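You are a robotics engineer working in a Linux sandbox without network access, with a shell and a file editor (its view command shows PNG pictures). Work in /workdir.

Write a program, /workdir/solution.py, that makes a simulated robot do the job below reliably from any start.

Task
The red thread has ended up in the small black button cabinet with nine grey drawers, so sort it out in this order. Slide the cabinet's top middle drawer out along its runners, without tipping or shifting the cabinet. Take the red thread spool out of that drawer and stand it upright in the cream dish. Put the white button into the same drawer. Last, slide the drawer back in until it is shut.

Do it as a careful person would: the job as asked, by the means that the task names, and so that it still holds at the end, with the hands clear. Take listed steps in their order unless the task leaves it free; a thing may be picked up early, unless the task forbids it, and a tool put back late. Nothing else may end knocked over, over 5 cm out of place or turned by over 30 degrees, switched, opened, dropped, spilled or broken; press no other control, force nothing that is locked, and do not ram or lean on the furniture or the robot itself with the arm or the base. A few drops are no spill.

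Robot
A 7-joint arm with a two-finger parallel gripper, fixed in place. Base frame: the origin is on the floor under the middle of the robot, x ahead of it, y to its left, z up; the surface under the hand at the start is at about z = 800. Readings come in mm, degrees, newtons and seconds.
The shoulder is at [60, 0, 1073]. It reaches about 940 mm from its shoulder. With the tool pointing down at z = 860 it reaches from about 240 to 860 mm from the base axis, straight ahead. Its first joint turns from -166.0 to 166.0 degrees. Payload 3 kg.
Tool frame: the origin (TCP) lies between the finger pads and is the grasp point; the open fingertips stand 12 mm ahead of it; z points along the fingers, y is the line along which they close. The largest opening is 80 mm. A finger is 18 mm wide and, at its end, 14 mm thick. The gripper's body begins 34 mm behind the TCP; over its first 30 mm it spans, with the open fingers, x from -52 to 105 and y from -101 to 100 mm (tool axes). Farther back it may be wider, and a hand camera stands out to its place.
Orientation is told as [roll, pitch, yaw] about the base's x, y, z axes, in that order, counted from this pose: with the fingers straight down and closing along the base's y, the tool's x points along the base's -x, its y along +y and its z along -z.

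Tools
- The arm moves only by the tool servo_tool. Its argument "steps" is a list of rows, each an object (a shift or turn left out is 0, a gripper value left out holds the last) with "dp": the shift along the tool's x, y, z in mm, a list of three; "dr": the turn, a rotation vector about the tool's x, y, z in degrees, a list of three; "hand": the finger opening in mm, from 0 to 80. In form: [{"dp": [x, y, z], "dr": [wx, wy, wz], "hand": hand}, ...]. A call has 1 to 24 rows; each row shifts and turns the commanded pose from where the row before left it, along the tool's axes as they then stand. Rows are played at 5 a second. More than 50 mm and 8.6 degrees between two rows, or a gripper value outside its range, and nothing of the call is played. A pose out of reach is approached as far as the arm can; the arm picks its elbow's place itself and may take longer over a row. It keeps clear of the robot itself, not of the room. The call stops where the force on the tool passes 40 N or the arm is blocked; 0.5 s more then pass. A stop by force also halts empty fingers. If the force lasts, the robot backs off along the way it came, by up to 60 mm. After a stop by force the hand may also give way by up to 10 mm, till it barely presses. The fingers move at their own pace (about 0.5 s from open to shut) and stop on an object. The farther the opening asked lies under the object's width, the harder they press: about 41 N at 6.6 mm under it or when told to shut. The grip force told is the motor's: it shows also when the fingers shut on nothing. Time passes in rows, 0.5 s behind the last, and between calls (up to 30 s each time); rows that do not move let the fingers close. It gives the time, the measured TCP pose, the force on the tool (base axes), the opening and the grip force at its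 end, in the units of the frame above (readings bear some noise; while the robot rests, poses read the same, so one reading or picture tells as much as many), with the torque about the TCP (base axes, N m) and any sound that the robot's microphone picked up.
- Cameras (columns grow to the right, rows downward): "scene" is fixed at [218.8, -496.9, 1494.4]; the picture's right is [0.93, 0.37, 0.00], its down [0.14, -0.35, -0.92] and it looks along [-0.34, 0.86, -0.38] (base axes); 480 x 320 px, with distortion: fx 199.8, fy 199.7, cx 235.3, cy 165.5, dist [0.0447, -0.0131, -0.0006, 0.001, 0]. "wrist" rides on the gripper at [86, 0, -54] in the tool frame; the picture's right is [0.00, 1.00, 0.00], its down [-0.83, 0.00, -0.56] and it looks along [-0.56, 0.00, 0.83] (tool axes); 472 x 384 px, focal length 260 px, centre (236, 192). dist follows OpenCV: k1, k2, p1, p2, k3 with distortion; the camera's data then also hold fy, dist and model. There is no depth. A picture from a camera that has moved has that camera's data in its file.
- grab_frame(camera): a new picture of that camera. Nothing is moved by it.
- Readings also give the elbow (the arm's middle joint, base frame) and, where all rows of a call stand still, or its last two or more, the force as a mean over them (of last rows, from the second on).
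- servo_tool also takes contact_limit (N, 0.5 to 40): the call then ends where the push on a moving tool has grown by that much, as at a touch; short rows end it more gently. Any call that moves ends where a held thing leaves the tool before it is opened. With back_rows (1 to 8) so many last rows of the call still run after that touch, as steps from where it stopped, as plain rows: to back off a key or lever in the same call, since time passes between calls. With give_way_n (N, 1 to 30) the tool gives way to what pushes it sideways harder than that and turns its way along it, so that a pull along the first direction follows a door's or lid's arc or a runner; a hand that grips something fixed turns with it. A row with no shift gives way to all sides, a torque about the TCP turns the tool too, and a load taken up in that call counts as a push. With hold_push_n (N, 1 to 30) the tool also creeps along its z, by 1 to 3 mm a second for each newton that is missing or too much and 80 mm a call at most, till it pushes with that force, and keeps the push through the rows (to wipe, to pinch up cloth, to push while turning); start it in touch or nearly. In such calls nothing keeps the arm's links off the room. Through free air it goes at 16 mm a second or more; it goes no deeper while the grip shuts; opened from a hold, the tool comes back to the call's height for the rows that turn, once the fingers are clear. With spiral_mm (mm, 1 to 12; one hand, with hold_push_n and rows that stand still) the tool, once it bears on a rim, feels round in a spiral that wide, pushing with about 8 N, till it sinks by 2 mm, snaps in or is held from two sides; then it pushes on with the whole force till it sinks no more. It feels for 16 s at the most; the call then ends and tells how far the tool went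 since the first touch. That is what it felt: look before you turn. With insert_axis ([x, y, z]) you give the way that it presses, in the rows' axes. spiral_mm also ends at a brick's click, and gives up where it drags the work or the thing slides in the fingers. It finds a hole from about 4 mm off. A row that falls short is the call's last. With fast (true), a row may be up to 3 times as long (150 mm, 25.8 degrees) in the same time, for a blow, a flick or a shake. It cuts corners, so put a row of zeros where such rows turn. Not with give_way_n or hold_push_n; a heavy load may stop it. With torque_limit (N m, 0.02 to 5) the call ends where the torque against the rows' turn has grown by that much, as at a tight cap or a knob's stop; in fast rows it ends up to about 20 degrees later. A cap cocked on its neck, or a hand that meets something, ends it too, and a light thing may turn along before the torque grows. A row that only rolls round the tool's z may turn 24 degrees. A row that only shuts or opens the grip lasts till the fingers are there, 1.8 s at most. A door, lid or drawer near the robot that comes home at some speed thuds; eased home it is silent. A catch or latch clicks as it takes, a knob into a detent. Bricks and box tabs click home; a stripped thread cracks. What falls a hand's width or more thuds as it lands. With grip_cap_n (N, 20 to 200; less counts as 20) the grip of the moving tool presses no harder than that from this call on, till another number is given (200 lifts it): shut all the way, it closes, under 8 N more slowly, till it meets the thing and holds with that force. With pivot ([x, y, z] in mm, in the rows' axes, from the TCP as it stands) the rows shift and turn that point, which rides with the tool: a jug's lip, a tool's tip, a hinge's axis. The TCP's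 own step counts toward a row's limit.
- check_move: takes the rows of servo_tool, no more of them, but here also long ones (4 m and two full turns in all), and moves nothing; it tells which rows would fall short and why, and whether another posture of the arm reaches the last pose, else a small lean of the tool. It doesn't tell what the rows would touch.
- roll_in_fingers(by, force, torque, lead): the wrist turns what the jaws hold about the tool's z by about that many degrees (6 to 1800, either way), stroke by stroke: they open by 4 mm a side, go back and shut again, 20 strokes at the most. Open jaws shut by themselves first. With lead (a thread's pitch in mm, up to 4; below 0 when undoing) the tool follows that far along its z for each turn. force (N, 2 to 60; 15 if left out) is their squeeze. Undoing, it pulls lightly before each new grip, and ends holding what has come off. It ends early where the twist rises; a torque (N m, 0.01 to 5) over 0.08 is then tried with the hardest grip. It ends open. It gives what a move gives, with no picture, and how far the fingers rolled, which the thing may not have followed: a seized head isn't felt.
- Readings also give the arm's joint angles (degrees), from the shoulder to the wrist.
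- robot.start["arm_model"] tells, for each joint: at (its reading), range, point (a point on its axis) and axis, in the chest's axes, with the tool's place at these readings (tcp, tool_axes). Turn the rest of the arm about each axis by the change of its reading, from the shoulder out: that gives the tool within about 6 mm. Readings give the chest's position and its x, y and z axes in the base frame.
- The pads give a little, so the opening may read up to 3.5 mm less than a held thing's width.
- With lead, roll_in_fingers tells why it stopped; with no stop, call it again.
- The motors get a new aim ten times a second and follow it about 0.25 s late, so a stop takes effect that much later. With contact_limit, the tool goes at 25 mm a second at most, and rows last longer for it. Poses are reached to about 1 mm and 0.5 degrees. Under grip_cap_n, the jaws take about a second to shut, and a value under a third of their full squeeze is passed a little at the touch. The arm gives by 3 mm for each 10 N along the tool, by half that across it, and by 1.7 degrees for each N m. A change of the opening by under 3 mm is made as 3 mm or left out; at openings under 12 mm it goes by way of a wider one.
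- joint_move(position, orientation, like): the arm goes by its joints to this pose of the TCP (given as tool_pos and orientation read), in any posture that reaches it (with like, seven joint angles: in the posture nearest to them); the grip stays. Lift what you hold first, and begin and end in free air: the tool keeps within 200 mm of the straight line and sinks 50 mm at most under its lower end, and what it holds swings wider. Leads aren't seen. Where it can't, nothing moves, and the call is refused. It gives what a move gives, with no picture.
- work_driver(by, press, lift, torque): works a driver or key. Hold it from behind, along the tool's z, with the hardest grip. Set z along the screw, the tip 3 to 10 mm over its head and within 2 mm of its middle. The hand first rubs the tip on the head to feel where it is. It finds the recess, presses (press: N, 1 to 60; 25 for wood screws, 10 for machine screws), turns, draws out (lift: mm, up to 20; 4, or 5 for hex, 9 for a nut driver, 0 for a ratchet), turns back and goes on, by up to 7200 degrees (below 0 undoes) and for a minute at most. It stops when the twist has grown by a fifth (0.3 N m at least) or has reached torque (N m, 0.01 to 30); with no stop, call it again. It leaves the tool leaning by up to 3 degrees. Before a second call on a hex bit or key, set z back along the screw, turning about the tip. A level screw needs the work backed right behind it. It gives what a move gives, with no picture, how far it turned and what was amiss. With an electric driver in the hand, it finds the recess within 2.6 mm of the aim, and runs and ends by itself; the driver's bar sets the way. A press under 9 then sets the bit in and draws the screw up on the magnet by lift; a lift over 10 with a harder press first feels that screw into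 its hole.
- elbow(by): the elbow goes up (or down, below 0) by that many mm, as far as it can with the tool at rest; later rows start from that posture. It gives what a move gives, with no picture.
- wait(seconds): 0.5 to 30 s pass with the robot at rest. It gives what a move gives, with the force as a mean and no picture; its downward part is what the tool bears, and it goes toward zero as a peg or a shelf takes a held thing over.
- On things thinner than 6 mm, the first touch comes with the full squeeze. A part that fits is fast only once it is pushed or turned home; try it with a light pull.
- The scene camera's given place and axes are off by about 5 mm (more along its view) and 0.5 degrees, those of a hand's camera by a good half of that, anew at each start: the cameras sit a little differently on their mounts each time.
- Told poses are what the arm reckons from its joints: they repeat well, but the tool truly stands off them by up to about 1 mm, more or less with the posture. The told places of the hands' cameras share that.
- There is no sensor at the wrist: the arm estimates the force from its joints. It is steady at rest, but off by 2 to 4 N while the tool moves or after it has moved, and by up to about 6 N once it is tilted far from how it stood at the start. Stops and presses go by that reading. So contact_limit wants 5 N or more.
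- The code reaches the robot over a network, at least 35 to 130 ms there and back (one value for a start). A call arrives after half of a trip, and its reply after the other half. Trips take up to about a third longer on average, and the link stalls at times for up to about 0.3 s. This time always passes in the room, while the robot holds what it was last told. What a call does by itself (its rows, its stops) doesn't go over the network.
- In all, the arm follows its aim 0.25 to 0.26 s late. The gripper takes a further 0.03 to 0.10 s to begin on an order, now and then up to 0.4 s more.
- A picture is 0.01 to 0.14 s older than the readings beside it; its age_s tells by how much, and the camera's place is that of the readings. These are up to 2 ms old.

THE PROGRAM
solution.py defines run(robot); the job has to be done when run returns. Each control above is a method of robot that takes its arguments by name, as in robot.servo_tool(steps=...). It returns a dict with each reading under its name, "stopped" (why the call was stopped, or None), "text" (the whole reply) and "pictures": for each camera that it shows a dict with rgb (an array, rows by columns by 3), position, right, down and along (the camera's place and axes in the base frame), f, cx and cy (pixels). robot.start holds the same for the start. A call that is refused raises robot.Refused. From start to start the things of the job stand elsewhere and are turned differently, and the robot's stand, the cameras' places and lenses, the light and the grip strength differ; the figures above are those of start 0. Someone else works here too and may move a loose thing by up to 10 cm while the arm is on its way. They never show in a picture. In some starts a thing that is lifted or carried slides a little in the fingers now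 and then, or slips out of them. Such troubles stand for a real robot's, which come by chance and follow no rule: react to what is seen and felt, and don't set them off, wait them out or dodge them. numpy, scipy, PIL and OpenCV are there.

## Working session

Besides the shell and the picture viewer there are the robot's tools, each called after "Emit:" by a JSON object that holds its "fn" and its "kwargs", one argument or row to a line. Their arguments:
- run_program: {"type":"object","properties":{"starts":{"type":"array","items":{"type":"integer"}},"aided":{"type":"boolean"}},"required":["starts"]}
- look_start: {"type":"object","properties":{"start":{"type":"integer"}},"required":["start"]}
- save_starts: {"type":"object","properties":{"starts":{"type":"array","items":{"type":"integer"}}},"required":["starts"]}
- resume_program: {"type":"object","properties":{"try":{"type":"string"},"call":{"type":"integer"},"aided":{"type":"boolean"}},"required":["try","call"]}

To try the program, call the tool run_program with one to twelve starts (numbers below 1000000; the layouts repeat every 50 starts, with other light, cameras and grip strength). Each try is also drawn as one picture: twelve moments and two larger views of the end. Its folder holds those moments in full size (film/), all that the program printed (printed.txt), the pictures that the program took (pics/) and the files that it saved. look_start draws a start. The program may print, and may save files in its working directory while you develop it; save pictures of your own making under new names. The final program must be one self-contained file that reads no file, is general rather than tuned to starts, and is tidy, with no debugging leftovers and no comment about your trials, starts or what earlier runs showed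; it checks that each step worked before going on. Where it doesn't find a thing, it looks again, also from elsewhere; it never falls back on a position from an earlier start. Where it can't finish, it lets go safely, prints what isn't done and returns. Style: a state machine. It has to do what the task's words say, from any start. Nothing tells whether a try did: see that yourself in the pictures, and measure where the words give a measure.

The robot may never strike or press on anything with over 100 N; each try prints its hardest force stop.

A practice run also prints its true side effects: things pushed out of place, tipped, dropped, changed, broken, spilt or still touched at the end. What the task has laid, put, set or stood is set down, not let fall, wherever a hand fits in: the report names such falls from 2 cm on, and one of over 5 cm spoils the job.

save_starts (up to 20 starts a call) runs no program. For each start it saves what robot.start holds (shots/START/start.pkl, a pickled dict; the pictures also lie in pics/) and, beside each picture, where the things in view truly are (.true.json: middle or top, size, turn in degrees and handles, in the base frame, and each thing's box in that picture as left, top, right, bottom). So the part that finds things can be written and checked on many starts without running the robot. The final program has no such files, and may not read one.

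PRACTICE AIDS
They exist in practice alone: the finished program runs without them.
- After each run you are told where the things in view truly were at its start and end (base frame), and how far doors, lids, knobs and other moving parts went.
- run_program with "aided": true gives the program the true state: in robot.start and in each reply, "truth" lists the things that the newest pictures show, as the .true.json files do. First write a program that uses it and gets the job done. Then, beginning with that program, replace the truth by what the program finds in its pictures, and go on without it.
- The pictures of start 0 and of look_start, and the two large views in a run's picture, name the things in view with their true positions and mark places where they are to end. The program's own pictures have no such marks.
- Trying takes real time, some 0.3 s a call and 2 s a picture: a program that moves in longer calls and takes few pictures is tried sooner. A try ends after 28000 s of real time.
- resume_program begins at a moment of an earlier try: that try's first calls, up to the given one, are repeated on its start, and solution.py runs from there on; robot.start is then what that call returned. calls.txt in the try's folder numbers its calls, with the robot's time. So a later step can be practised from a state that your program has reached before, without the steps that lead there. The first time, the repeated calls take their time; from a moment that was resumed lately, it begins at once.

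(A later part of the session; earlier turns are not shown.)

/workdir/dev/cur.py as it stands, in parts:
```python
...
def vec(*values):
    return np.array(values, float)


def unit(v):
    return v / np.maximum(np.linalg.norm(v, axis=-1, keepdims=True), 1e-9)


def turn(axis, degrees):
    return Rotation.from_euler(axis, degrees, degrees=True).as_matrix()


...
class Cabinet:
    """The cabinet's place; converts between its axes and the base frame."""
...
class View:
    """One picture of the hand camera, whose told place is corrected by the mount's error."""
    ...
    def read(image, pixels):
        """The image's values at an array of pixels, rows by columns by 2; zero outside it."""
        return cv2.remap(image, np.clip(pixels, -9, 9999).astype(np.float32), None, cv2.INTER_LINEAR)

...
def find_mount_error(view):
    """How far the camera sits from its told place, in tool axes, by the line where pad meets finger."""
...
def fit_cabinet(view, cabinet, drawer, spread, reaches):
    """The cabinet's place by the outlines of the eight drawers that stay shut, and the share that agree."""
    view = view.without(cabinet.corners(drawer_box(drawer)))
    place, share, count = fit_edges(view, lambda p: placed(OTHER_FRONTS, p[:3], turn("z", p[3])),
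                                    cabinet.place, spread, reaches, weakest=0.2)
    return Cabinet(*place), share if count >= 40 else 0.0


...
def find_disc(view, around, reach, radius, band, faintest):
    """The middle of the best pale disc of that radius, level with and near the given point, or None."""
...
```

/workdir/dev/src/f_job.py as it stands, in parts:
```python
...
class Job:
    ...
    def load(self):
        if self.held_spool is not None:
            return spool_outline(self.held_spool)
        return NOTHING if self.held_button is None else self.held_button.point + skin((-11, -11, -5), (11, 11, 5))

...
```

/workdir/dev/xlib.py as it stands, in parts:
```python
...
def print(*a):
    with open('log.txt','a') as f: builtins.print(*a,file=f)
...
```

```bash
cd /workdir; cat > dev/t42.py <<'E'
import pickle,glob,numpy as np,re,sys,time,json
sys.path.insert(0,'/workdir/dev'); import cur as S
def recs(d):
    f=open(d+'/rec.pkl','rb'); R=[]
    while True:
        try: R.append(pickle.load(f))
        except EOFError: return R
known={'034_start172':(318,615),'034_start171':(276,603),'034_start170':(342,641),'034_start211':(159,562)}
rows=[]
for d in sorted(glob.glob('runs/0[123]*')):
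    if int(d[5:8])<13: continue
    try: R=recs(d); log=open(d+'/log.txt').read()
    except Exception: continue
    errs=[]; first=True
    for r in R:
        if 'picture' not in r or r['name']!='grab_frame': continue
        tcp=np.array(r['tool_pos']); tool=S.turn('xyz',r['orientation'])@S.FINGERS_DOWN
        if r['opening']>60 and len(errs)<7:
            e=S.find_mount_error(S.View(r['picture'],tcp,tool,r['opening'],np.zeros(3)))
            if e is not None: errs.append(e)
        if r.get('state')!='pick_button': continue
        tr=[t['centre'] for t in r['truth'] or [] if t['name']=='button' and 'centre' in t and np.linalg.norm(np.array(t['centre'])-tcp)<90]
        if not tr and first and d[5:] in known: tr=[[*known[d[5:]],802]]
        first=False
        if not tr: continue
        true=np.array(tr[0],float)
        pre=log[:log.index('#%d picture'%r['call'])]
        m=re.findall(r'SEEN cab (\[[^\]]*\]) d ([\d.]+) .* button (\[[^\]]*\])',pre)
        if not m: continue
        cab=S.Cabinet(*eval(m[-1][0])); dr=float(m[-1][1]); b=np.array(eval(m[-1][2]))
        if np.linalg.norm(b-true)>12: continue
        v=S.View(r['picture'],tcp,tool,r['opening'],np.median(errs or [np.zeros(3)],0))
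        c2,share=S.fit_cabinet(v,cab,dr,(8,8,4,3),(6,4,2))
        fw=S.unit(np.cross(tool[:,1],S.EZ)); tilt=np.degrees(np.arctan2(-tool[2,0],-tool[2,2]))
        out=[]
        for z in (cab.foot[2],c2.foot[2] if share>.65 else cab.foot[2],800):
            s=S.find_disc(v,S.vec(*b[:2],z+2),20,S.BUTTON_RADIUS,3.5,0.3)
            out.append(np.nan if s is None else (s-true)@fw)
        rows.append((tilt,(b-true)@fw,*out,share,cab.foot[2]-800,c2.foot[2]-800,d[5:]))
pickle.dump(rows,open('dev/t42.pkl','wb'))
A=np.array([r[:8] for r in rows])
for lo,hi in ((-5,5),(10,22),(22,40)):
    a=A[(A[:,0]>lo)&(A[:,0]<hi)]
    print(lo,hi,len(a),'overview, close(z ov), close(used), close(true z): mean',np.nanmean(a[:,1:5],0).round(1),'sd',np.nanstd(a[:,1:5],0).round(1),'max',np.nanmax(abs(a[:,1:5]),0).round(1))
for r in rows:
    if r[0]>22: print(*[f'{x:6.1f}' for x in r[:8]],r[8])
E
python3 dev/t42.py
```

```text
-5 5 31 overview, close(z ov), close(used), close(true z): mean [0.3 0.2 0.2 0.3] sd [1.6 0.7 0.7 0.7] max [5.1 1.6 1.6 2.1]
10 22 8 overview, close(z ov), close(used), close(true z): mean [0.1 0.5 0.4 0.9] sd [1.  1.2 1.3 1. ] max [1.9 3.5 3.5 3.1]
22 40 19 overview, close(z ov), close(used), close(true z): mean [-0.1  0.8 -0.7  1.1] sd [1.2 1.8 1.4 1.6] max [2.4 5.2 3.2 5.4]
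  28.0   -1.4   -1.6   -1.5   -1.1    0.8    0.3    0.2 013_start1
  23.9   -0.8   -0.1    0.3    0.0    0.9    0.1   -0.2 013_start1
  31.1   -2.1    0.6   -2.2    0.3    0.8   -0.2    1.3 013_start22
  30.8    0.6    2.5   -2.8    0.8    0.7   -0.8    1.7 013_start27
  30.9   -0.6    5.2    0.0    3.7    0.8   -0.7    1.7 014_start11
  31.0    1.2    3.5    0.4    5.4    0.8    0.9    2.3 014_start20
  27.9    2.4    2.0   -1.0    1.9    0.7   -0.1    1.7 020_start21
  27.8   -2.0    1.4    0.6    1.0    0.8   -0.2    0.2 020_start24
  23.6   -0.7    1.9    0.5    1.1    0.8   -0.5    0.4 020_start28
  24.1   -1.1    0.1    0.1   -1.1    0.0   -0.8    0.3 020_start30
  23.8   -0.4    0.5   -0.2    1.2    0.9    0.4    0.8 021_start36
  23.9    1.3    1.6   -0.8    1.7    0.9    0.2    0.6 023_start42
  23.7    1.0   -0.4   -0.9    0.6    0.7    0.7    1.1 023_start44
  24.3   -1.3   -2.1   -0.8   -0.3    0.9    1.2    0.4 026_start148
  31.0   -1.2   -1.5   -2.5    1.9    0.8    0.2    0.8 028_start161
  31.0    0.8    1.4   -0.0    2.6    0.8    0.6    1.3 034_start170
  27.8    0.6    0.5   -2.4   -0.2    0.7   -0.4    1.3 034_start171
  30.8    0.5   -1.8   -3.2   -0.0    0.7    0.8    1.5 034_start172
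  31.0    0.8    1.4    2.3    2.3    0.9    0.4    0.0 034_start211
```

```bash
cd /workdir; ls dev/src; wc -l dev/src/*; cat dev/b.sh; cat dev/sub.py
```

```text
a_base.py
b_vision.py
c_things.py
d_arm.py
e_plan.py
f_job.py
hooks.py
res.py
sab.py
   98 dev/src/a_base.py
  189 dev/src/b_vision.py
  175 dev/src/c_things.py
  132 dev/src/d_arm.py
  187 dev/src/e_plan.py
  555 dev/src/f_job.py
   65 dev/src/hooks.py
   15 dev/src/res.py
   10 dev/src/sab.py
 1426 total
#!/bin/bash
cd /workdir/dev/src; cat [a-g]_*.py $1 > /workdir/solution.py; python3 -m py_compile /workdir/solution.py
def sub(path,*pairs):
    path='/workdir/dev/src/'+path
    s=open(path).read()
    for a,b in zip(pairs[::2],pairs[1::2]):
        assert s.count(a)==1,(a,s.count(a))
        s=s.replace(a,b)
    open(path,'w').write(s)
def cut(path,start,end,new):
    path='/workdir/dev/src/'+path
    s=open(path).read(); assert s.count(start)==1,start
    a=s.index(start); b=s.index(end,a+1) if end else len(s)
    open(path,'w').write(s[:a]+new+s[b:])
```

```bash
cd /workdir; cat dev/src/e_plan.py
```

```text
# ---------------------------------------------------------------- planning

def skin(low, high, spacing=5.0):
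    """Points all over the surface of a box."""
    points = grid(*[np.linspace(a, b, int(np.ceil((b - a) / spacing)) + 1) for a, b in zip(low, high)])
    return points[np.any((points == low) | (points == high), 1)]


HAND = np.vstack([skin((-20, -102, -105), (20, 102, -34)), skin((-30, -102, -160), (30, -30, -45)),
                  skin((-52, -16, -80), (-30, 16, -41)),
                  skin((-23, -13, -23), (0, 13, 0)) @ turn("y", -34).T + (96, 0, -48),
                  skin((0, -6, -6), (68, 6, 6)) @ turn("y", -17).T + (20, 0, -92)])
WRIST, WRIST_RADIUS = np.outer(np.arange(-130, -250, -12), EZ), 46.0
PAD = skin((-9, 0, -5), (9, 14.5, 12))
SHANK = np.vstack([skin((-10, 8, -15), (10, 21.5, -5)), skin((-10.5, 8, -34), (10.5, 26, -15))])
HEADINGS = np.union1d(np.arange(-45, 31, 5), np.arange(-135, 136, 15))
DISH_WALL = np.linspace((DISH_FLAT + 3, DISH_FLOOR), (DISH_RADIUS - 1, DISH_HEIGHT), 8) - (0, DISH_FLOOR)
DISH_OUTLINE = np.vstack([disc_edge(DISH_RADIUS + 2)[:, 0] + (DISH_HEIGHT - DISH_FLOOR) * EZ,
                          disc_edge(DISH_FLAT + 5)[:, 0] - DISH_FLOOR * EZ])


def spool_outline(spool):
    """Points on the rims of the spool's flanges."""
    side = unit(np.cross(spool.axis, min(np.eye(3), key=lambda axis: abs(axis @ spool.axis))))
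    rim = disc_edge(SPOOL_RADIUS, 16)[:, 0] @ np.array([side, np.cross(spool.axis, side), spool.axis])
    return np.vstack([spool.centre + end * SPOOL_HEIGHT / 2 * spool.axis + rim for end in (-1, 1)])


@dataclass
class Scene:
    """What is known of the things: boxes are in the cabinet's axes, all else is in the base frame."""
    cabinet: Cabinet
    drawer: float = 0.0
    dish: np.ndarray = None
    button: np.ndarray = None
    spool: Spool = None
    outline: np.ndarray = None
    spots: np.ndarray = field(default_factory=lambda: np.zeros((0, 4)))
    baskets: list = field(default_factory=list)

    def furniture(self):
        """Boxes round the cabinet, the drawer, its handle and the baskets."""
        handle = ROWS[2] + HANDLE_RISE
        return [((-CABINET_HALF, 0, 0), (CABINET_HALF, CABINET_DEPTH, CABINET_HEIGHT)),
                drawer_box(self.drawer),
                ((-HANDLE_HALF, -self.drawer - HANDLE_OUT, handle - 5), (HANDLE_HALF, -self.drawer, handle + 5)),
                *self.baskets]

    def boxes(self):
        """All that the hand keeps clear of, but for the dish."""
        width = COLUMNS[2] + HANDLE_HALF
        boxes = [((-999, -999, -99), (999, 999, 0)), ((-999, CABINET_DEPTH + 30, 0), (999, 999, 999))]
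        boxes += [((-width, -HANDLE_OUT, row + HANDLE_RISE - 5), (width, 0, row + HANDLE_RISE + 5)) for row in ROWS]
        if self.spool is not None:
            outline = self.cabinet.local(spool_outline(self.spool))
            boxes.append((outline.min(0), outline.max(0)))
        if self.button is not None:
            half = vec(BUTTON_RADIUS, BUTTON_RADIUS, BUTTON_HEIGHT / 2)
            boxes.append((self.cabinet.local(self.button) - half, self.cabinet.local(self.button) + half))
        return np.array(boxes + self.furniture(), np.float32)

    def is_over_top(self, point):
        return cv2.pointPolygonTest(self.outline, tuple(point[:2]), True) > -3


class Planner:
    """Finds poses and ways on which the arm, the hand and its load keep clear of the scene."""

    def __init__(self, arm, scene, opening, load=NOTHING):
        def both(finger):
            return [(finger + opening / 2 * EY) * (1, side, 1) for side in (-1, 1)]

        self.arm, self.scene, self.boxes = arm, scene, scene.boxes()
        self.hand, self.tips = np.vstack([HAND] + both(SHANK)), np.vstack([load] + both(PAD))
        self.jaws = skin(np.vstack(both(PAD)).min(0), np.vstack(both(PAD)).max(0))

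    def gap(self, points, radii=0.0):
        """The least gap between the scene and balls round these points."""
        local = self.scene.cabinet.local(points).T.astype(np.float32, order="C")
        outside = np.maximum(np.maximum(self.boxes[:, 0, :, None] - local, local - self.boxes[:, 1, :, None]), 0)
        squares = np.sum(outside ** 2, 1).min(0)
        if self.scene.dish is not None:
            x, y, z = (points - self.scene.dish).T
            to_wall = (np.hypot(x, y) - DISH_WALL[:, :1]) ** 2 + (z - DISH_WALL[:, 1:]) ** 2
            squares = np.minimum(squares, to_wall.min(0))
        return np.min(np.sqrt(squares) - radii)

    def room(self, pose, landing=False):
        """The hand's gap at a pose. In a landing the pads and the load are meant to touch and are left out."""
        hand = self.hand if landing else np.vstack([self.hand, self.tips])
        return min(self.gap(pose.point + hand @ pose.tool.T), self.gap(pose.point + WRIST @ pose.tool.T, WRIST_RADIUS))

    def is_clear(self, way, least, landing=False):
        poses = [pose for start, end in zip(way, way[1:]) for pose in between(start, end, 15, 4)]
        return all(self.room(pose, landing) >= least(pose.point) for pose in poses[::4] + poses[2::4] + poses[1::2])

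    def can_follow(self, way, mind_forearm=True):
        """Whether the arm gets along the way from its present posture without jerks, its forearm clear."""
        joints, linkage = self.arm.joints, self.arm.linkage
        least = min(FOREARM_GAP, self.gap(*linkage.forearm(joints)) - 3)
        for start, end in zip(way, way[1:]):
            for pose in between(start, end, 20, 5):
                before, joints = joints, linkage.step(joints, pose)
                if joints is None or np.abs(joints - before).max() > 30:
                    return False
                if mind_forearm and self.gap(*linkage.forearm(joints)) < least:
                    return False
        return self.gap(*linkage.forearm(joints)) >= least

    def clear_ways(self, goal, need, climb=np.inf):
        """Those of some plain ways to the goal on which the hand keeps this gap, the shortest first."""
        start, cabinet = self.arm.pose, self.scene.cabinet
        ends = [(pose.point, self.room(pose) - 1) for pose in (start, goal)]

        def least(point):
            return min(need, *(room + 0.1 * np.linalg.norm(point - end) for end, room in ends))

        def ways_out(pose):
            if cabinet.local(pose.point)[2] > CABINET_HEIGHT:
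                return [[pose]]
            outs = [backed(pose, 90)] + [Pose(pose.point - by * cabinet.axes[:, 1], pose.tool) for by in (60, 130)]
            return [[pose]] + [[pose, out] for out in outs if self.is_clear([pose, out], least)]

        def raised(pose):
            height = min(max(start.point[2], goal.point[2]) + climb, cabinet.foot[2] + FREE_HEIGHT)
            return Pose(vec(*pose.point[:2], max(height, pose.point[2])), aim(bearing(pose.tool[:, 1]) - 90, 0))

        ways = [leave + middle + arrive[::-1] for leave, arrive in itertools.product(ways_out(start), ways_out(goal))
                for middle in ([], [raised(leave[-1])], [raised(arrive[-1])], [raised(leave[-1]), raised(arrive[-1])])]
        ways.sort(key=lambda way: sum(40 + np.linalg.norm(a.point - b.point) for a, b in zip(way, way[1:])))
        return (way[1:] for way in ways if self.is_clear(way, least))

    def way_to(self, goal, need, then=(), climb=np.inf):
        """The shortest clear way that the arm can follow and from whose end it can go on; or None."""
        ways = self.clear_ways(goal, need + 2, climb)
        return next((way for way in ways if self.can_follow([self.arm.pose, *way, *then])), None)

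    def best_way(self, goal):
        return next(filter(None, (self.way_to(goal, need) for need in NEEDS)), None)

    def ways_up(self):
        """Clear ways into the open, with the tool unturned or the wrist stiff; first those that the arm can follow."""
        start, cabinet, ways = self.arm.pose, self.scene.cabinet, []
        x, y, z = cabinet.local(start.point)
        for out in (0, 70):
            above = cabinet.world((x, y - out, max(z, FREE_HEIGHT + 40)))
            for tool in (start.tool, self.arm.linkage.stiff_tool(self.arm.joints, above)):
                ways += itertools.islice(self.clear_ways(Pose(above, tool), NEEDS[1]), 1)
        return sorted(ways, key=lambda way: not self.can_follow([start, *way]))

    def straddles_dish(self, pose):
        """Whether the pads, reaching for a thing beside the dish, would meet its wall as they land or close."""
        if self.scene.dish is None:
            return False
        x, y, z = (pose.point + self.jaws @ pose.tool.T - self.scene.dish).T
        out, wall = np.hypot(x, y), np.interp(z, DISH_WALL[:, 1], DISH_WALL[:, 0])
        return out.max() > DISH_RADIUS + 3 and np.min(out - wall) < 7

    def may_land(self, pose, need):
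        """A quick test of whether the hand has room at a pose and on its way in, and the arm can take it there."""
        above = Pose(pose.point + 250 * EZ, pose.tool)
        ways = ([self.arm.pose, *via, pose] for via in ([], [above], [backed(pose, 150)]))
        return (self.room(pose, landing=True) >= need and not self.straddles_dish(pose)
                and self.is_clear([pose, backed(pose, STAND_OFF)], lambda _: need, landing=True)
                and any(self.can_follow(way, mind_forearm=False) for way in ways))

    def landing(self, poses, needs=NEEDS):
        """The first of these poses that has room and can be reached, and the way to its stand-off; or None."""
        low_down = self.scene.cabinet.local(self.arm.pose.point)[2] < CABINET_HEIGHT
        for need, climb in itertools.product(needs, (40, np.inf) if low_down else (np.inf,)):
            for pose in itertools.islice((pose for pose in poses if self.may_land(pose, need)), 12):
                way = self.way_to(backed(pose, STAND_OFF), need, [pose], climb)
                if way:
                    return pose, way
        return None

    def poses(self, holds, places):
        """Poses that bring a hold's point to a place, at any heading; early holds and places come first."""
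        rated = []
        for (rank, hold), (order, place) in itertools.product(enumerate(holds), enumerate(places)):
            outward = bearing(place - self.arm.linkage.points[0])
            for heading in self.scene.cabinet.facing + HEADINGS:
                tool, askew = aim(heading, hold.tilt), abs((heading - outward + 180) % 360 - 180)
                rated.append((12 * rank + 4 * order + askew / 3, Pose(place - tool @ hold.point, tool)))
        return [pose for _, pose in sorted(rated, key=lambda pair: pair[0])]
```

```bash
cd /workdir; cat dev/src/f_job.py | sed -n 1,300p
```

```text
# ---------------------------------------------------------------- the job

# Where the hand looks from: its place in the cabinet's axes, its heading from straight on, its tilt.
OVERVIEW, DRAWER_VIEW = ((0, -185, 350), 0, -8), ((0, -45, 310), 0, 0)
VIEWPOINTS = (OVERVIEW, DRAWER_VIEW, ((-110, -190, 300), -25, -5), ((130, -190, 300), 20, -5), ((0, -20, 370), 0, 10))
SHUT, AJAR, OPEN = 1.5, 44.0, 110.0
DEEPEST = 199.7  # the lowest that the tool gets in the drawer, with the hand's body just over its walls
PAD_MIDDLE = vec(0, 0, 3.5)


class Trouble(Exception):
    """A step has not worked."""


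def require(condition, trouble):
    if not condition:
        raise Trouble(trouble)


def stands(spool):
    return spool is not None and spool.axis[2] > 0.9


def standing_hold(spool):
    """The hold at which a spool, given in tool axes, stands upright."""
    return Hold(np.degrees(np.arctan2(-spool.axis[0], -spool.axis[2])), spool.centre)


def lying_grips(spool, tilts=(30, -45), reach=(SPOOL_HEIGHT - FLANGE) / 2):
    """Poses that grip a lying spool this far from its middle; by default they lean out over a flange."""
    poses = []
    for tilt, end in itertools.product(tilts, (spool.axis, -spool.axis)):
        tool = aim(bearing(-end if tilt > 0 else end), tilt)
        poses.append(Pose(spool.centre + reach * end + 3 * EZ - tool @ PAD_MIDDLE, tool))
    return poses


def button_holds(sideways):
    """A leaning hand takes the button with the pads' lowest corners."""
    tilts = (0, 15, 20, 24, 28, 31, -15, -30)
    return [Hold(tilt, vec(6.5 * np.sign(tilt), y, 10.3)) for tilt in tilts for y in sideways]


class Job:
    """A state machine: each state is a method that does one step and returns the next state."""

    def __init__(self, robot):
        self.arm, self.setbacks = Arm(robot), (Trouble, robot.Refused)
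        self.scene = None
        self.held_spool = None     # the spool in tool axes, while it is held
        self.held_button = None    # the hold on the button, while it is held
        self.spool_astray = False  # whether the spool may be outside the drawer
        self.button_inside = False
        self.visits, self.troubles = Counter(), Counter()

    def run(self):
        state = self.find_cabinet
        while state is not None:
            self.visits[state] += 1
            if self.visits[state] > (50 if state in (self.survey, self.choose_step) else 8):
                print("Stopping, as the steps do not lead on.")
                state = self.give_up
            try:
                state = state()
            except self.setbacks as why:
                state = self.after_trouble(str(why))

    def after_trouble(self, trouble):
        """The next state after a step that did not work: a new look at things, unless this keeps happening."""
        self.troubles[trouble] += 1
        if self.troubles[trouble] > 3:
            print(f"Stopping, as {trouble}.")
            return self.give_up
        return self.survey if self.scene else self.find_cabinet

    # ---- what is known

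    @property
    def cabinet(self):
        return self.scene.cabinet

    def drawer_is_out(self):
        return self.scene.drawer > AJAR + 10

    def spool_in_drawer(self):
        if self.scene.spool is None:
            return False
        x, _, z = self.cabinet.local(self.scene.spool.centre)
        return abs(x) < FRONT_HALF_WIDTH and DRAWER_FLOOR < z < DRAWER_RIM

    def spool_in_dish(self):
        spool, dish = self.scene.spool, self.scene.dish
        return stands(spool) and dish is not None and np.linalg.norm(spool.centre - UPRIGHT - dish) < DISH_FLAT - 6

    def load(self):
        if self.held_spool is not None:
            return spool_outline(self.held_spool)
        return NOTHING if self.held_button is None else self.held_button.point + skin((-11, -11, -5), (11, 11, 5))

    def holds_something(self):
        """Feels whether the load is still between the fingers, and forgets it if not."""
        if not 10 < self.arm.opening < 32:
            self.held_spool = self.held_button = None
        return self.held_spool is not None or self.held_button is not None

    # ---- looking

    def look(self):
        """A new view, and whether it shows the cabinet, whose place is then brought up to date."""
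        view = self.arm.look()
        if self.holds_something():
            view = view.without(view.tcp + self.load() @ view.tool.T)
        cabinet, share = fit_cabinet(view, self.cabinet, self.scene.drawer, (8, 8, 4, 3), (6, 4, 2))
        if share > 0.65:
            self.scene.cabinet = cabinet
        return view, share > 0.65

    def on_surface(self, view):
        return view.without(*map(self.cabinet.corners, self.scene.furniture()))

    def see_dish(self, view, around, reach):
        rise = vec(0, 0, DISH_HEIGHT - 2 - DISH_FLOOR)
        around = vec(*around[:2], self.cabinet.foot[2] + DISH_FLOOR)
        rim = find_disc(self.on_surface(view), around + rise, reach, DISH_RADIUS, 5, 0.15)
        return None if rim is None else rim - rise

    def see_button(self, view, around, reach):
        scene = self.scene
        others = [] if scene.spool is None else [spool_outline(scene.spool)]
        others += [] if scene.dish is None else [scene.dish + DISH_OUTLINE]
        around = vec(*around[:2], self.cabinet.foot[2] + BUTTON_HEIGHT / 2)
        button = find_disc(self.on_surface(view).without(*others), around, reach, BUTTON_RADIUS, 3.5, 0.3)
        return button if button is not None and scene.is_over_top(button) else None

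    def see_button_inside(self, view):
        middle = self.cabinet.world((0, -self.scene.drawer / 2, DRAWER_FLOOR + BUTTON_HEIGHT / 2))
        return find_disc(view, middle, 58, BUTTON_RADIUS, 1.5, 0.1) is not None

    def see_spool(self, view):
        """Looks for the spool in the drawer, in the dish, on the surface and on the cabinet, in turn."""
        scene, world, spools = self.scene, self.cabinet.world, []
        if self.drawer_is_out():
            spools = find_spools(view, Floor(world((0, -scene.drawer / 2, DRAWER_FLOOR)), 55))
        if self.spool_astray:
            low = self.on_surface(view)
            if scene.dish is not None:
                spools = spools or find_spools(low, Floor(scene.dish, DISH_RADIUS - 10))
            spools = spools or [spool for spool in find_spools(low, Floor(world((0, -140, 0)), 340))
                                if scene.is_over_top(spool.centre)]
            spools = spools or find_spools(view, Floor(world((0, CABINET_DEPTH / 2, CABINET_HEIGHT)), CABINET_HALF))
        return spools[0] if spools else None

    def see_spool_in_drawer(self):
        """The standing spool's place in the cabinet's axes, from where the hand is."""
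        self.scene.spool = self.see_spool(self.look()[0])
        require(self.spool_in_drawer() and stands(self.scene.spool), "the spool does not stand in the drawer")
        return self.cabinet.local(self.scene.spool.centre)

    def see_missing_things(self, view, over_drawer):
        """Looks in a view for the loose things whose places are wanted. Gives the names of those still missing."""
        scene, middle = self.scene, self.cabinet.world((0, -140, 0))
        wants_spool = self.held_spool is None and (self.spool_astray or self.drawer_is_out())
        if scene.dish is None:
            scene.dish = self.see_dish(view, middle, 260)
        if scene.spool is None and wants_spool:
            scene.spool = self.see_spool(view)
        if scene.button is None and self.held_button is None:
            scene.button = self.see_button(view, middle, 290)
            if over_drawer and self.drawer_is_out() and self.visits[self.pick_button]:
                self.button_inside = self.see_button_inside(view)
        wanted = {"dish": True, "spool": wants_spool, "button": self.held_button is None and not self.button_inside}
        return [name for name in wanted if wanted[name] and getattr(scene, name) is None]

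    # ---- planning

    def planner(self, opening, load=None, **changes):
        return Planner(self.arm, replace(self.scene, **changes), opening, self.load() if load is None else load)

    def viewpoint(self, point, heading, tilt):
        return Pose(self.cabinet.world(point), aim(self.cabinet.facing + heading, tilt))

    def free_spots(self, near):
        """Bare spots of the surface, away from its edge and from all things, the nearest first."""
        spots = self.scene.spots[self.scene.spots[:, 3] > 38, :3]
        if self.scene.dish is not None:
            spots = spots[np.linalg.norm(spots - self.scene.dish, axis=1) > DISH_RADIUS + 35]
        return spots[np.argsort(np.linalg.norm(spots - near, axis=1))]

    def dish_landing(self, held, needs):
        middle, facing = self.scene.dish + UPRIGHT, self.cabinet.facing
        places = [middle] + [middle + turn("z", facing + angle) @ (10, 0, 0) for angle in (180, 135, 225, 90, 270)]
        planner = self.planner(40, spool_outline(held), spool=None)
        return planner.landing(planner.poses([standing_hold(held)], places), needs)

    def button_landing(self, needs=NEEDS, **changes):
        """The opening, the pose and the way for taking the button, if need be off the fingers' middle; or None."""
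        for opening, sideways in ((34, (0,)), (60, (-13, 13)), (80, (-24, 24))):
            planner = self.planner(opening, NOTHING, button=None, **changes)
            landing = planner.landing(planner.poses(button_holds(sideways), [self.scene.button]), needs)
            if landing:
                return opening, *landing
        return None

    def button_stays_in_reach(self):
        """Whether the hand will get at the button with the drawer out and the spool in the dish."""
        return bool(self.button_landing(NEEDS[:1], drawer=OPEN + 2, spool=Spool(self.scene.dish + UPRIGHT, EZ)))

    # ---- moving

    def follow(self, way, opening=None):
        """Goes along the way; the fingers close at its start or open at its end."""
        widens = opening is not None and opening > self.arm.opening + 2
        for pose in way:
            require(self.arm.go(*pose, opening=None if widens else opening), "the arm was stopped on its way")
        if widens:
            self.arm.grip(opening)

    def travel(self, goal, opening):
        """Goes to a pose in the open, if need be by way of a new posture. An empty hand takes this opening."""
        opening = None if self.holds_something() else opening
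        planner = self.planner(max(opening or 0, self.arm.opening))
        way = planner.best_way(goal)
        if way is None:
            self.rise(planner)
            self.arm.swing(self.viewpoint(*OVERVIEW))
            way = planner.best_way(goal)
        require(way, "the hand found no way")
        self.follow(way, opening)

    def rise(self, planner):
        """Brings the hand up into the open; where it is hemmed in, it first feels its way back along the fingers."""
        for attempt in range(6):
            ways = planner.ways_up()
            if not ways:
                self.arm.feel(backed(self.arm.pose, 30).point)
            elif all(self.arm.go(*pose, step=20) for pose in ways[attempt % len(ways)]):
                return
        raise Trouble("the hand found no way up")

    def close_in(self, pose, slack):
        """Feels its way in from the stand-off, and goes out again if it is stopped more than this short."""
        self.follow([backed(pose, 24 + slack)])
        if not self.arm.feel(pose.point) and np.linalg.norm(self.arm.actual.point - pose.point) > slack:
            self.arm.go(*backed(pose, STAND_OFF), step=20)
            raise Trouble("the fingers met something on their way in")

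    def touch_down(self, pose):
        """Goes in from the stand-off and creeps down till it touches. Gives how far over the pose that was."""
        self.follow([backed(pose._replace(point=pose.point + 8 * EZ), 25)])
        for height, step in ((8, 10), (4, 2), (-13, 0.7)):
            if not self.arm.feel(pose.point + height * EZ, step):
                return self.arm.actual.point[2] - pose.point[2]
        self.back_out()
        raise Trouble("no surface was felt")

    def back_out(self):
        self.arm.shift(6 * EZ)
        self.arm.go(*backed(self.arm.pose, STAND_OFF - 5), step=20)

    def let_go(self, opening):
        self.arm.grip(opening)
        self.held_spool = self.held_button = None
        self.arm.go(*backed(self.arm.pose, STAND_OFF), step=20)

    def grip_handle(self):
        def pose():
            point = (0, -self.scene.drawer - 16, ROWS[2] + HANDLE_RISE)
            return Pose(self.cabinet.world(point), aim(self.cabinet.facing, 35))

        self.travel(backed(pose(), STAND_OFF), 68)
        require(self.look()[1], "the cabinet was not seen in its place")
        self.close_in(pose(), 4)
        if not 50 < self.arm.grip(0) < 60:
            self.let_go(68)
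            raise Trouble("the fingers missed the handle")

    def push_drawer(self, to):
        """Eases the drawer in by its handle, bearing down on it so that the light cabinet stays put."""
        self.grip_handle()
        inward, way = self.cabinet.axes[:, 1], self.scene.drawer - to
        self.arm.shift(-2 * EZ)
        if self.arm.shift(max(way - 7, 0) * inward - 3.5 * EZ, step=4.5):
            self.arm.shift(min(way, 7) * inward, step=0.35)
        self.scene.drawer = max(to, 0)
        self.let_go(68)

    def grip_spool(self, pose, way, opening, axis):
        """Goes along the way, sees that the spool is still there and lifts it; the axis is to point up later."""
        spool = self.scene.spool
        self.follow(way, opening)
        view = self.arm.look()
        require(SpoolPatch(view, redness(view), spool.centre).agreement(spool) > 0.5, "the spool has moved")
        self.close_in(pose, 11)
        if not 12 < self.arm.grip(0) < 30:
            self.let_go(opening)
            raise Trouble("the spool was not gripped")
        point, tool = self.arm.actual
        self.held_spool, self.scene.spool = Spool((spool.centre - point) @ tool, axis @ tool), None
        self.back_out()
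        require(self.holds_something(), "the spool slipped out")
```

```bash
cd /workdir; cat dev/src/f_job.py | sed -n 300,560p
```

```text
        require(self.holds_something(), "the spool slipped out")

    def release_spool(self):
        point, tool = self.arm.actual
        self.scene.spool = Spool(point + tool @ self.held_spool.centre, tool @ self.held_spool.axis)
        self.let_go(40)

    # ---- states

    def find_cabinet(self):
        outward = np.clip(bearing(self.arm.actual.point), -60, 60)
        for azimuth, heading in ((outward, 25), (outward, 70), (outward, -25), (60, 30), (0, 0), (-60, -30)):
            point = turn("z", azimuth) @ vec(430, 0, SURFACE_GUESS + 490)
            self.arm.swing(Pose(point, aim(azimuth + heading, 0)))
            found = search_cabinet(self.arm.look())
            if found:
                self.scene = Scene(*found)
                return self.survey
        raise Trouble("the cabinet was not found")

    def survey(self):
        """Finds all things anew, from further viewpoints while one is missing."""
        scene, drawer = self.scene, None
        for viewpoint in VIEWPOINTS:
            self.travel(self.viewpoint(*viewpoint), 80)
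            if viewpoint is OVERVIEW and abs(self.arm.joints[2]) > 45:
                self.arm.swing(self.arm.pose)
            view, sees_cabinet = self.look()
            if viewpoint is OVERVIEW:
                if not sees_cabinet:
                    return self.find_cabinet
                scene.dish = scene.button = scene.spool = None
                scene.outline, scene.spots, baskets = map_surface(view, self.cabinet)
                scene.baskets = baskets or scene.baskets
            measured = measure_drawer(view, self.cabinet) if drawer is None or viewpoint is DRAWER_VIEW else None
            if measured is not None:
                drawer = scene.drawer = measured
            missing = ["drawer"] * (drawer is None) + self.see_missing_things(view, viewpoint is DRAWER_VIEW)
            if not missing:
                return self.choose_step
        self.spool_astray |= "spool" in missing
        raise Trouble(f"the {missing[0]} was not found")

    def choose_step(self):
        scene, is_open = self.scene, self.scene.drawer > OPEN - 12
        if self.held_spool is not None:
            return self.stand_spool
        if self.held_button is not None:
            return self.put_button if self.spool_in_dish() and is_open else self.park_button
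        if scene.spool is not None and not self.spool_in_drawer() and not self.spool_in_dish():
            return self.pick_spool if stands(scene.spool) else self.pick_lying_spool
        if self.spool_in_dish() and self.button_inside:
            return self.shut_drawer if scene.drawer > SHUT else self.finish
        if not is_open:
            if not self.button_inside and self.visits[self.park_button] < 3 and not self.button_stays_in_reach():
                return self.pick_button
            return self.pull_drawer if scene.drawer < AJAR - 8 else self.spread_drawer
        if self.spool_in_dish():
            return self.pick_button
        return self.take_spool if abs(self.cabinet.local(scene.spool.centre)[0]) < 6 else self.centre_spool

    def pull_drawer(self):
        """Draws the drawer ajar by its handle, bearing down on it so that the light cabinet stays put."""
        self.grip_handle()
        self.arm.shift(-4 * EZ)
        self.arm.shift((self.scene.drawer - AJAR) * self.cabinet.axes[:, 1], step=9)
        before, self.scene.drawer = self.cabinet.foot, AJAR
        self.let_go(68)
        require(self.look()[1] and np.linalg.norm(self.cabinet.foot - before) < 5, "the cabinet came along")
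        return self.spread_drawer

    def spread_drawer(self):
        """Opens the fingers between the cabinet's face and the drawer's front, which can't tip or drag the cabinet."""
        world, tool = self.cabinet.world, aim(self.cabinet.facing - 90, 0)
        middle = max((DRAWER_WALL - self.scene.drawer) / 2, -21)
        self.travel(Pose(world((0, middle, 275)), tool), 0)
        require(self.arm.feel(world((0, middle, 236))), "the fingers did not get into the drawer")
        openings = np.linspace(0, OPEN - 34, 21)
        self.arm.play([Pose(world((0, -16.5 - opening / 2, 236)), tool) for opening in openings], openings)
        self.scene.drawer = self.arm.opening + 34
        self.let_go(max(self.arm.opening - 8, 0))
        return self.survey

    def centre_spool(self):
        """Slides the spool to the drawer's middle under the fingertips, as no finger fits between it and a wall."""
        self.travel(self.viewpoint(*DRAWER_VIEW), 80)
        spool, drawer = self.see_spool_in_drawer(), self.scene.drawer
        way = (vec(0, -drawer / 2, 0) - spool) * (1, 1, 0)
        x, y, _ = np.clip(spool - 4 * unit(way), (-19.5, 15.5 - drawer, 0), (19.5, -13, 0))
        pose = Pose(self.cabinet.world((x, y, DRAWER_FLOOR + SPOOL_HEIGHT + 12)), aim(self.cabinet.facing, 0))
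        self.travel(backed(pose, STAND_OFF), 0)
        on_top = abs(self.touch_down(pose)) < 4
        if on_top:
            self.arm.shift(-2 * EZ, step=0.7)
            self.arm.shift(self.cabinet.axes @ way, step=2)
            self.scene.spool = Spool(self.cabinet.world(spool + way), EZ)
        self.back_out()
        require(on_top, "the fingertips missed the spool")
        return self.take_spool

    def take_spool(self):
        """Takes the spool out of the drawer from straight above, by its waist."""
        y = np.clip(self.cabinet.local(self.scene.spool.centre)[1], 50 - self.scene.drawer, -40)
        self.travel(self.viewpoint((0, y, 265), 0, 0), 36)
        x, y, _ = self.see_spool_in_drawer()
        if abs(x) > 3 or y > -36:
            return self.centre_spool
        world, tool, x = self.cabinet.world, aim(self.cabinet.facing, 0), np.clip(x, -1, 1)
        self.follow([Pose(world((x, y, 240)), tool)])
        if self.arm.feel(world((x, y, 219))):
            self.arm.grip(31)
            self.arm.feel(world((x, y, DEEPEST)), step=4)
        if self.cabinet.local(self.arm.actual.point)[2] < DEEPEST + 10 and 12 < self.arm.grip(0) < 30:
            self.held_spool = Spool((self.scene.spool.centre - self.arm.actual.point) @ tool * (1, 0, 1), -EZ)
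            self.scene.spool, self.spool_astray = None, True
        self.arm.go(world((x, y, 290)), step=15)
        require(self.holds_something(), "the spool did not come out of the drawer")
        return self.stand_spool

    def stand_spool(self):
        """Stands the held spool in the dish; where this grip doesn't allow that, it is put down for a new one."""
        tilt = abs(standing_hold(self.held_spool).tilt)
        landing = tilt < 70 and self.dish_landing(self.held_spool, NEEDS if 8 < tilt < 40 else NEEDS[:2])
        if not landing:
            return self.park_spool
        pose, way = landing
        self.follow(way)
        dish = self.see_dish(self.look()[0], self.scene.dish, 130)
        require(self.held_spool is not None, "the spool slipped out")
        require(dish is not None and np.linalg.norm(dish - self.scene.dish) < 7, "the dish has moved")
        missed = "the spool did not meet the floor of the dish"
        if not -4 < self.touch_down(pose) < 6 and self.troubles[missed] < 2:
            self.back_out()
            raise Trouble(missed)
        require(self.holds_something(), "the spool slipped out")
        self.release_spool()
        return self.survey

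    def park_spool(self):
        """Stands the held spool on a bare spot, or lays it there if the hand can't lean so far."""
        planner, hold = self.planner(40), standing_hold(self.held_spool)
        spots = self.free_spots(self.cabinet.world((0, -205, 0)))
        landing = abs(hold.tilt) < 70 and planner.landing(planner.poses([hold], spots + UPRIGHT))
        if not landing and abs(hold.tilt) > 40:
            poses = planner.poses([hold._replace(tilt=hold.tilt - 90 * np.sign(hold.tilt))], spots + SPOOL_RADIUS * EZ)
            along_face = [pose for pose in poses if abs(pose.tool[:, 1] @ self.cabinet.axes[:, 1]) > 0.99]
            landing = planner.landing(along_face) or planner.landing(poses)
        require(landing, "there is no place to put the spool down")
        self.follow(landing[1])
        self.touch_down(landing[0])
        require(self.holds_something(), "the spool slipped out")
        self.release_spool()
        if abs(hold.tilt) > 8:
            return self.survey
        self.scene.spool = self.see_spool(self.arm.look())
        require(stands(self.scene.spool), "the spool does not stand where it was put")
        return self.pick_spool

    def pick_spool(self):
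        """Takes the standing spool with the hand leaning as much as the way into the dish needs."""
        planner = self.planner(44, spool=None)
        for need, tilt in itertools.product(NEEDS, (0, 15, 25, 35)):
            up = EZ @ aim(0, tilt)
            held = Spool(PAD_MIDDLE - 1.5 * up, up)
            if self.dish_landing(held, [need]):
                landing = planner.landing(planner.poses([standing_hold(held)], [self.scene.spool.centre]))
                if landing:
                    self.grip_spool(*landing, 44, EZ)
                    return self.stand_spool
        return self.make_room

    def pick_lying_spool(self):
        """Takes a fallen spool so that a quarter turn stands it up, or else by its waist, to lay it elsewhere."""
        spool, planner = self.scene.spool, self.planner(37, spool=None)
        landing = planner.landing(lying_grips(spool)) or planner.landing(lying_grips(spool, (0, 15, -15), 0.1))
        if landing is None:
            return self.make_room
        pose, way = landing
        self.grip_spool(pose, way, 37, spool.axis * np.sign((pose.point - spool.centre) @ spool.axis))
        return self.stand_spool

    def make_room(self):
        """Eases the drawer part way back where it bars the way to a thing below it."""
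        require(self.drawer_is_out(), "the hand does not fit in where it is needed")
        self.push_drawer(AJAR)
        return self.survey

    def pick_button(self):
        landing = self.button_landing()
        if landing is None:
            return self.make_room
        button, (opening, pose, way) = self.scene.button, landing
        self.follow(way, opening)
        seen = self.see_button(self.look()[0], button, 20)
        require(seen is not None and np.linalg.norm(seen - button) < 7, "the button has moved")
        if self.touch_down(pose._replace(point=pose.point + seen - button)) > 5:
            self.back_out()
            raise Trouble("the fingers did not get down to the button")
        self.arm.shift(0.5 * EZ)
        if not 17 < self.arm.grip(0) < 24:
            self.let_go(opening)
            raise Trouble("the button was not gripped")
        tilt = np.degrees(np.arctan2(-pose.tool[2, 0], -pose.tool[2, 2]))
        self.held_button, self.scene.button = Hold(tilt, (button - pose.point) @ pose.tool * (1, 0, 1)), None
        self.back_out()
        require(self.holds_something(), "the button slipped out")
        return self.choose_step

    def park_button(self):
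        """Puts the button on a bare spot that the open drawer will leave in reach."""
        planner, later = self.planner(34), self.planner(34, NOTHING, drawer=OPEN + 2)
        spots = [spot + BUTTON_HEIGHT / 2 * EZ for spot in self.free_spots(self.arm.pose.point)
                 if later.room(Pose(spot + 12 * EZ, aim(self.cabinet.facing, 0)), landing=True) > NEEDS[0] + 2]
        landing = planner.landing(planner.poses([self.held_button], spots))
        require(landing, "there is no place to put the button down")
        self.follow(landing[1])
        self.touch_down(landing[0])
        self.let_go(34)
        return self.survey

    def put_button(self):
        """Lets the button go as deep in the drawer as the hand reaches."""
        world, y = self.cabinet.world, 46 - self.scene.drawer
        self.travel(self.viewpoint((0, y, 275), 0, 0), None)
        self.follow([self.viewpoint((0, y, 225), 0, 0)])
        if self.arm.feel(world((0, y, DEEPEST + 4))):
            self.arm.feel(world((0, y, DEEPEST - 4)), step=2)
        self.let_go(27)
        return self.survey

    def shut_drawer(self):
        self.push_drawer(-1.5)
        return self.survey

    def finish(self):
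        print("Done: the spool stands in the dish, the white button is in the drawer, and the drawer is shut.")

    def give_up(self):
        """Puts down what is held, withdraws the hand and tells what is left to do."""
        if self.scene is None:
            print("Not done: the whole job.")
            return
        with suppress(*self.setbacks):
            if self.holds_something():
                put_down = self.park_spool if self.held_button is None else self.park_button
                put_down()
        with suppress(*self.setbacks):
            self.travel(self.viewpoint(*OVERVIEW), 80)
        steps = (("standing the spool in the dish", self.spool_in_dish()),
                 ("putting the white button into the drawer", self.button_inside),
                 ("shutting the drawer", self.scene.drawer <= SHUT))
        print("Not done, or not seen to be done: " + ", ".join(step for step, done in steps if not done) + ".")


def run(robot):
    Job(robot).run()
```

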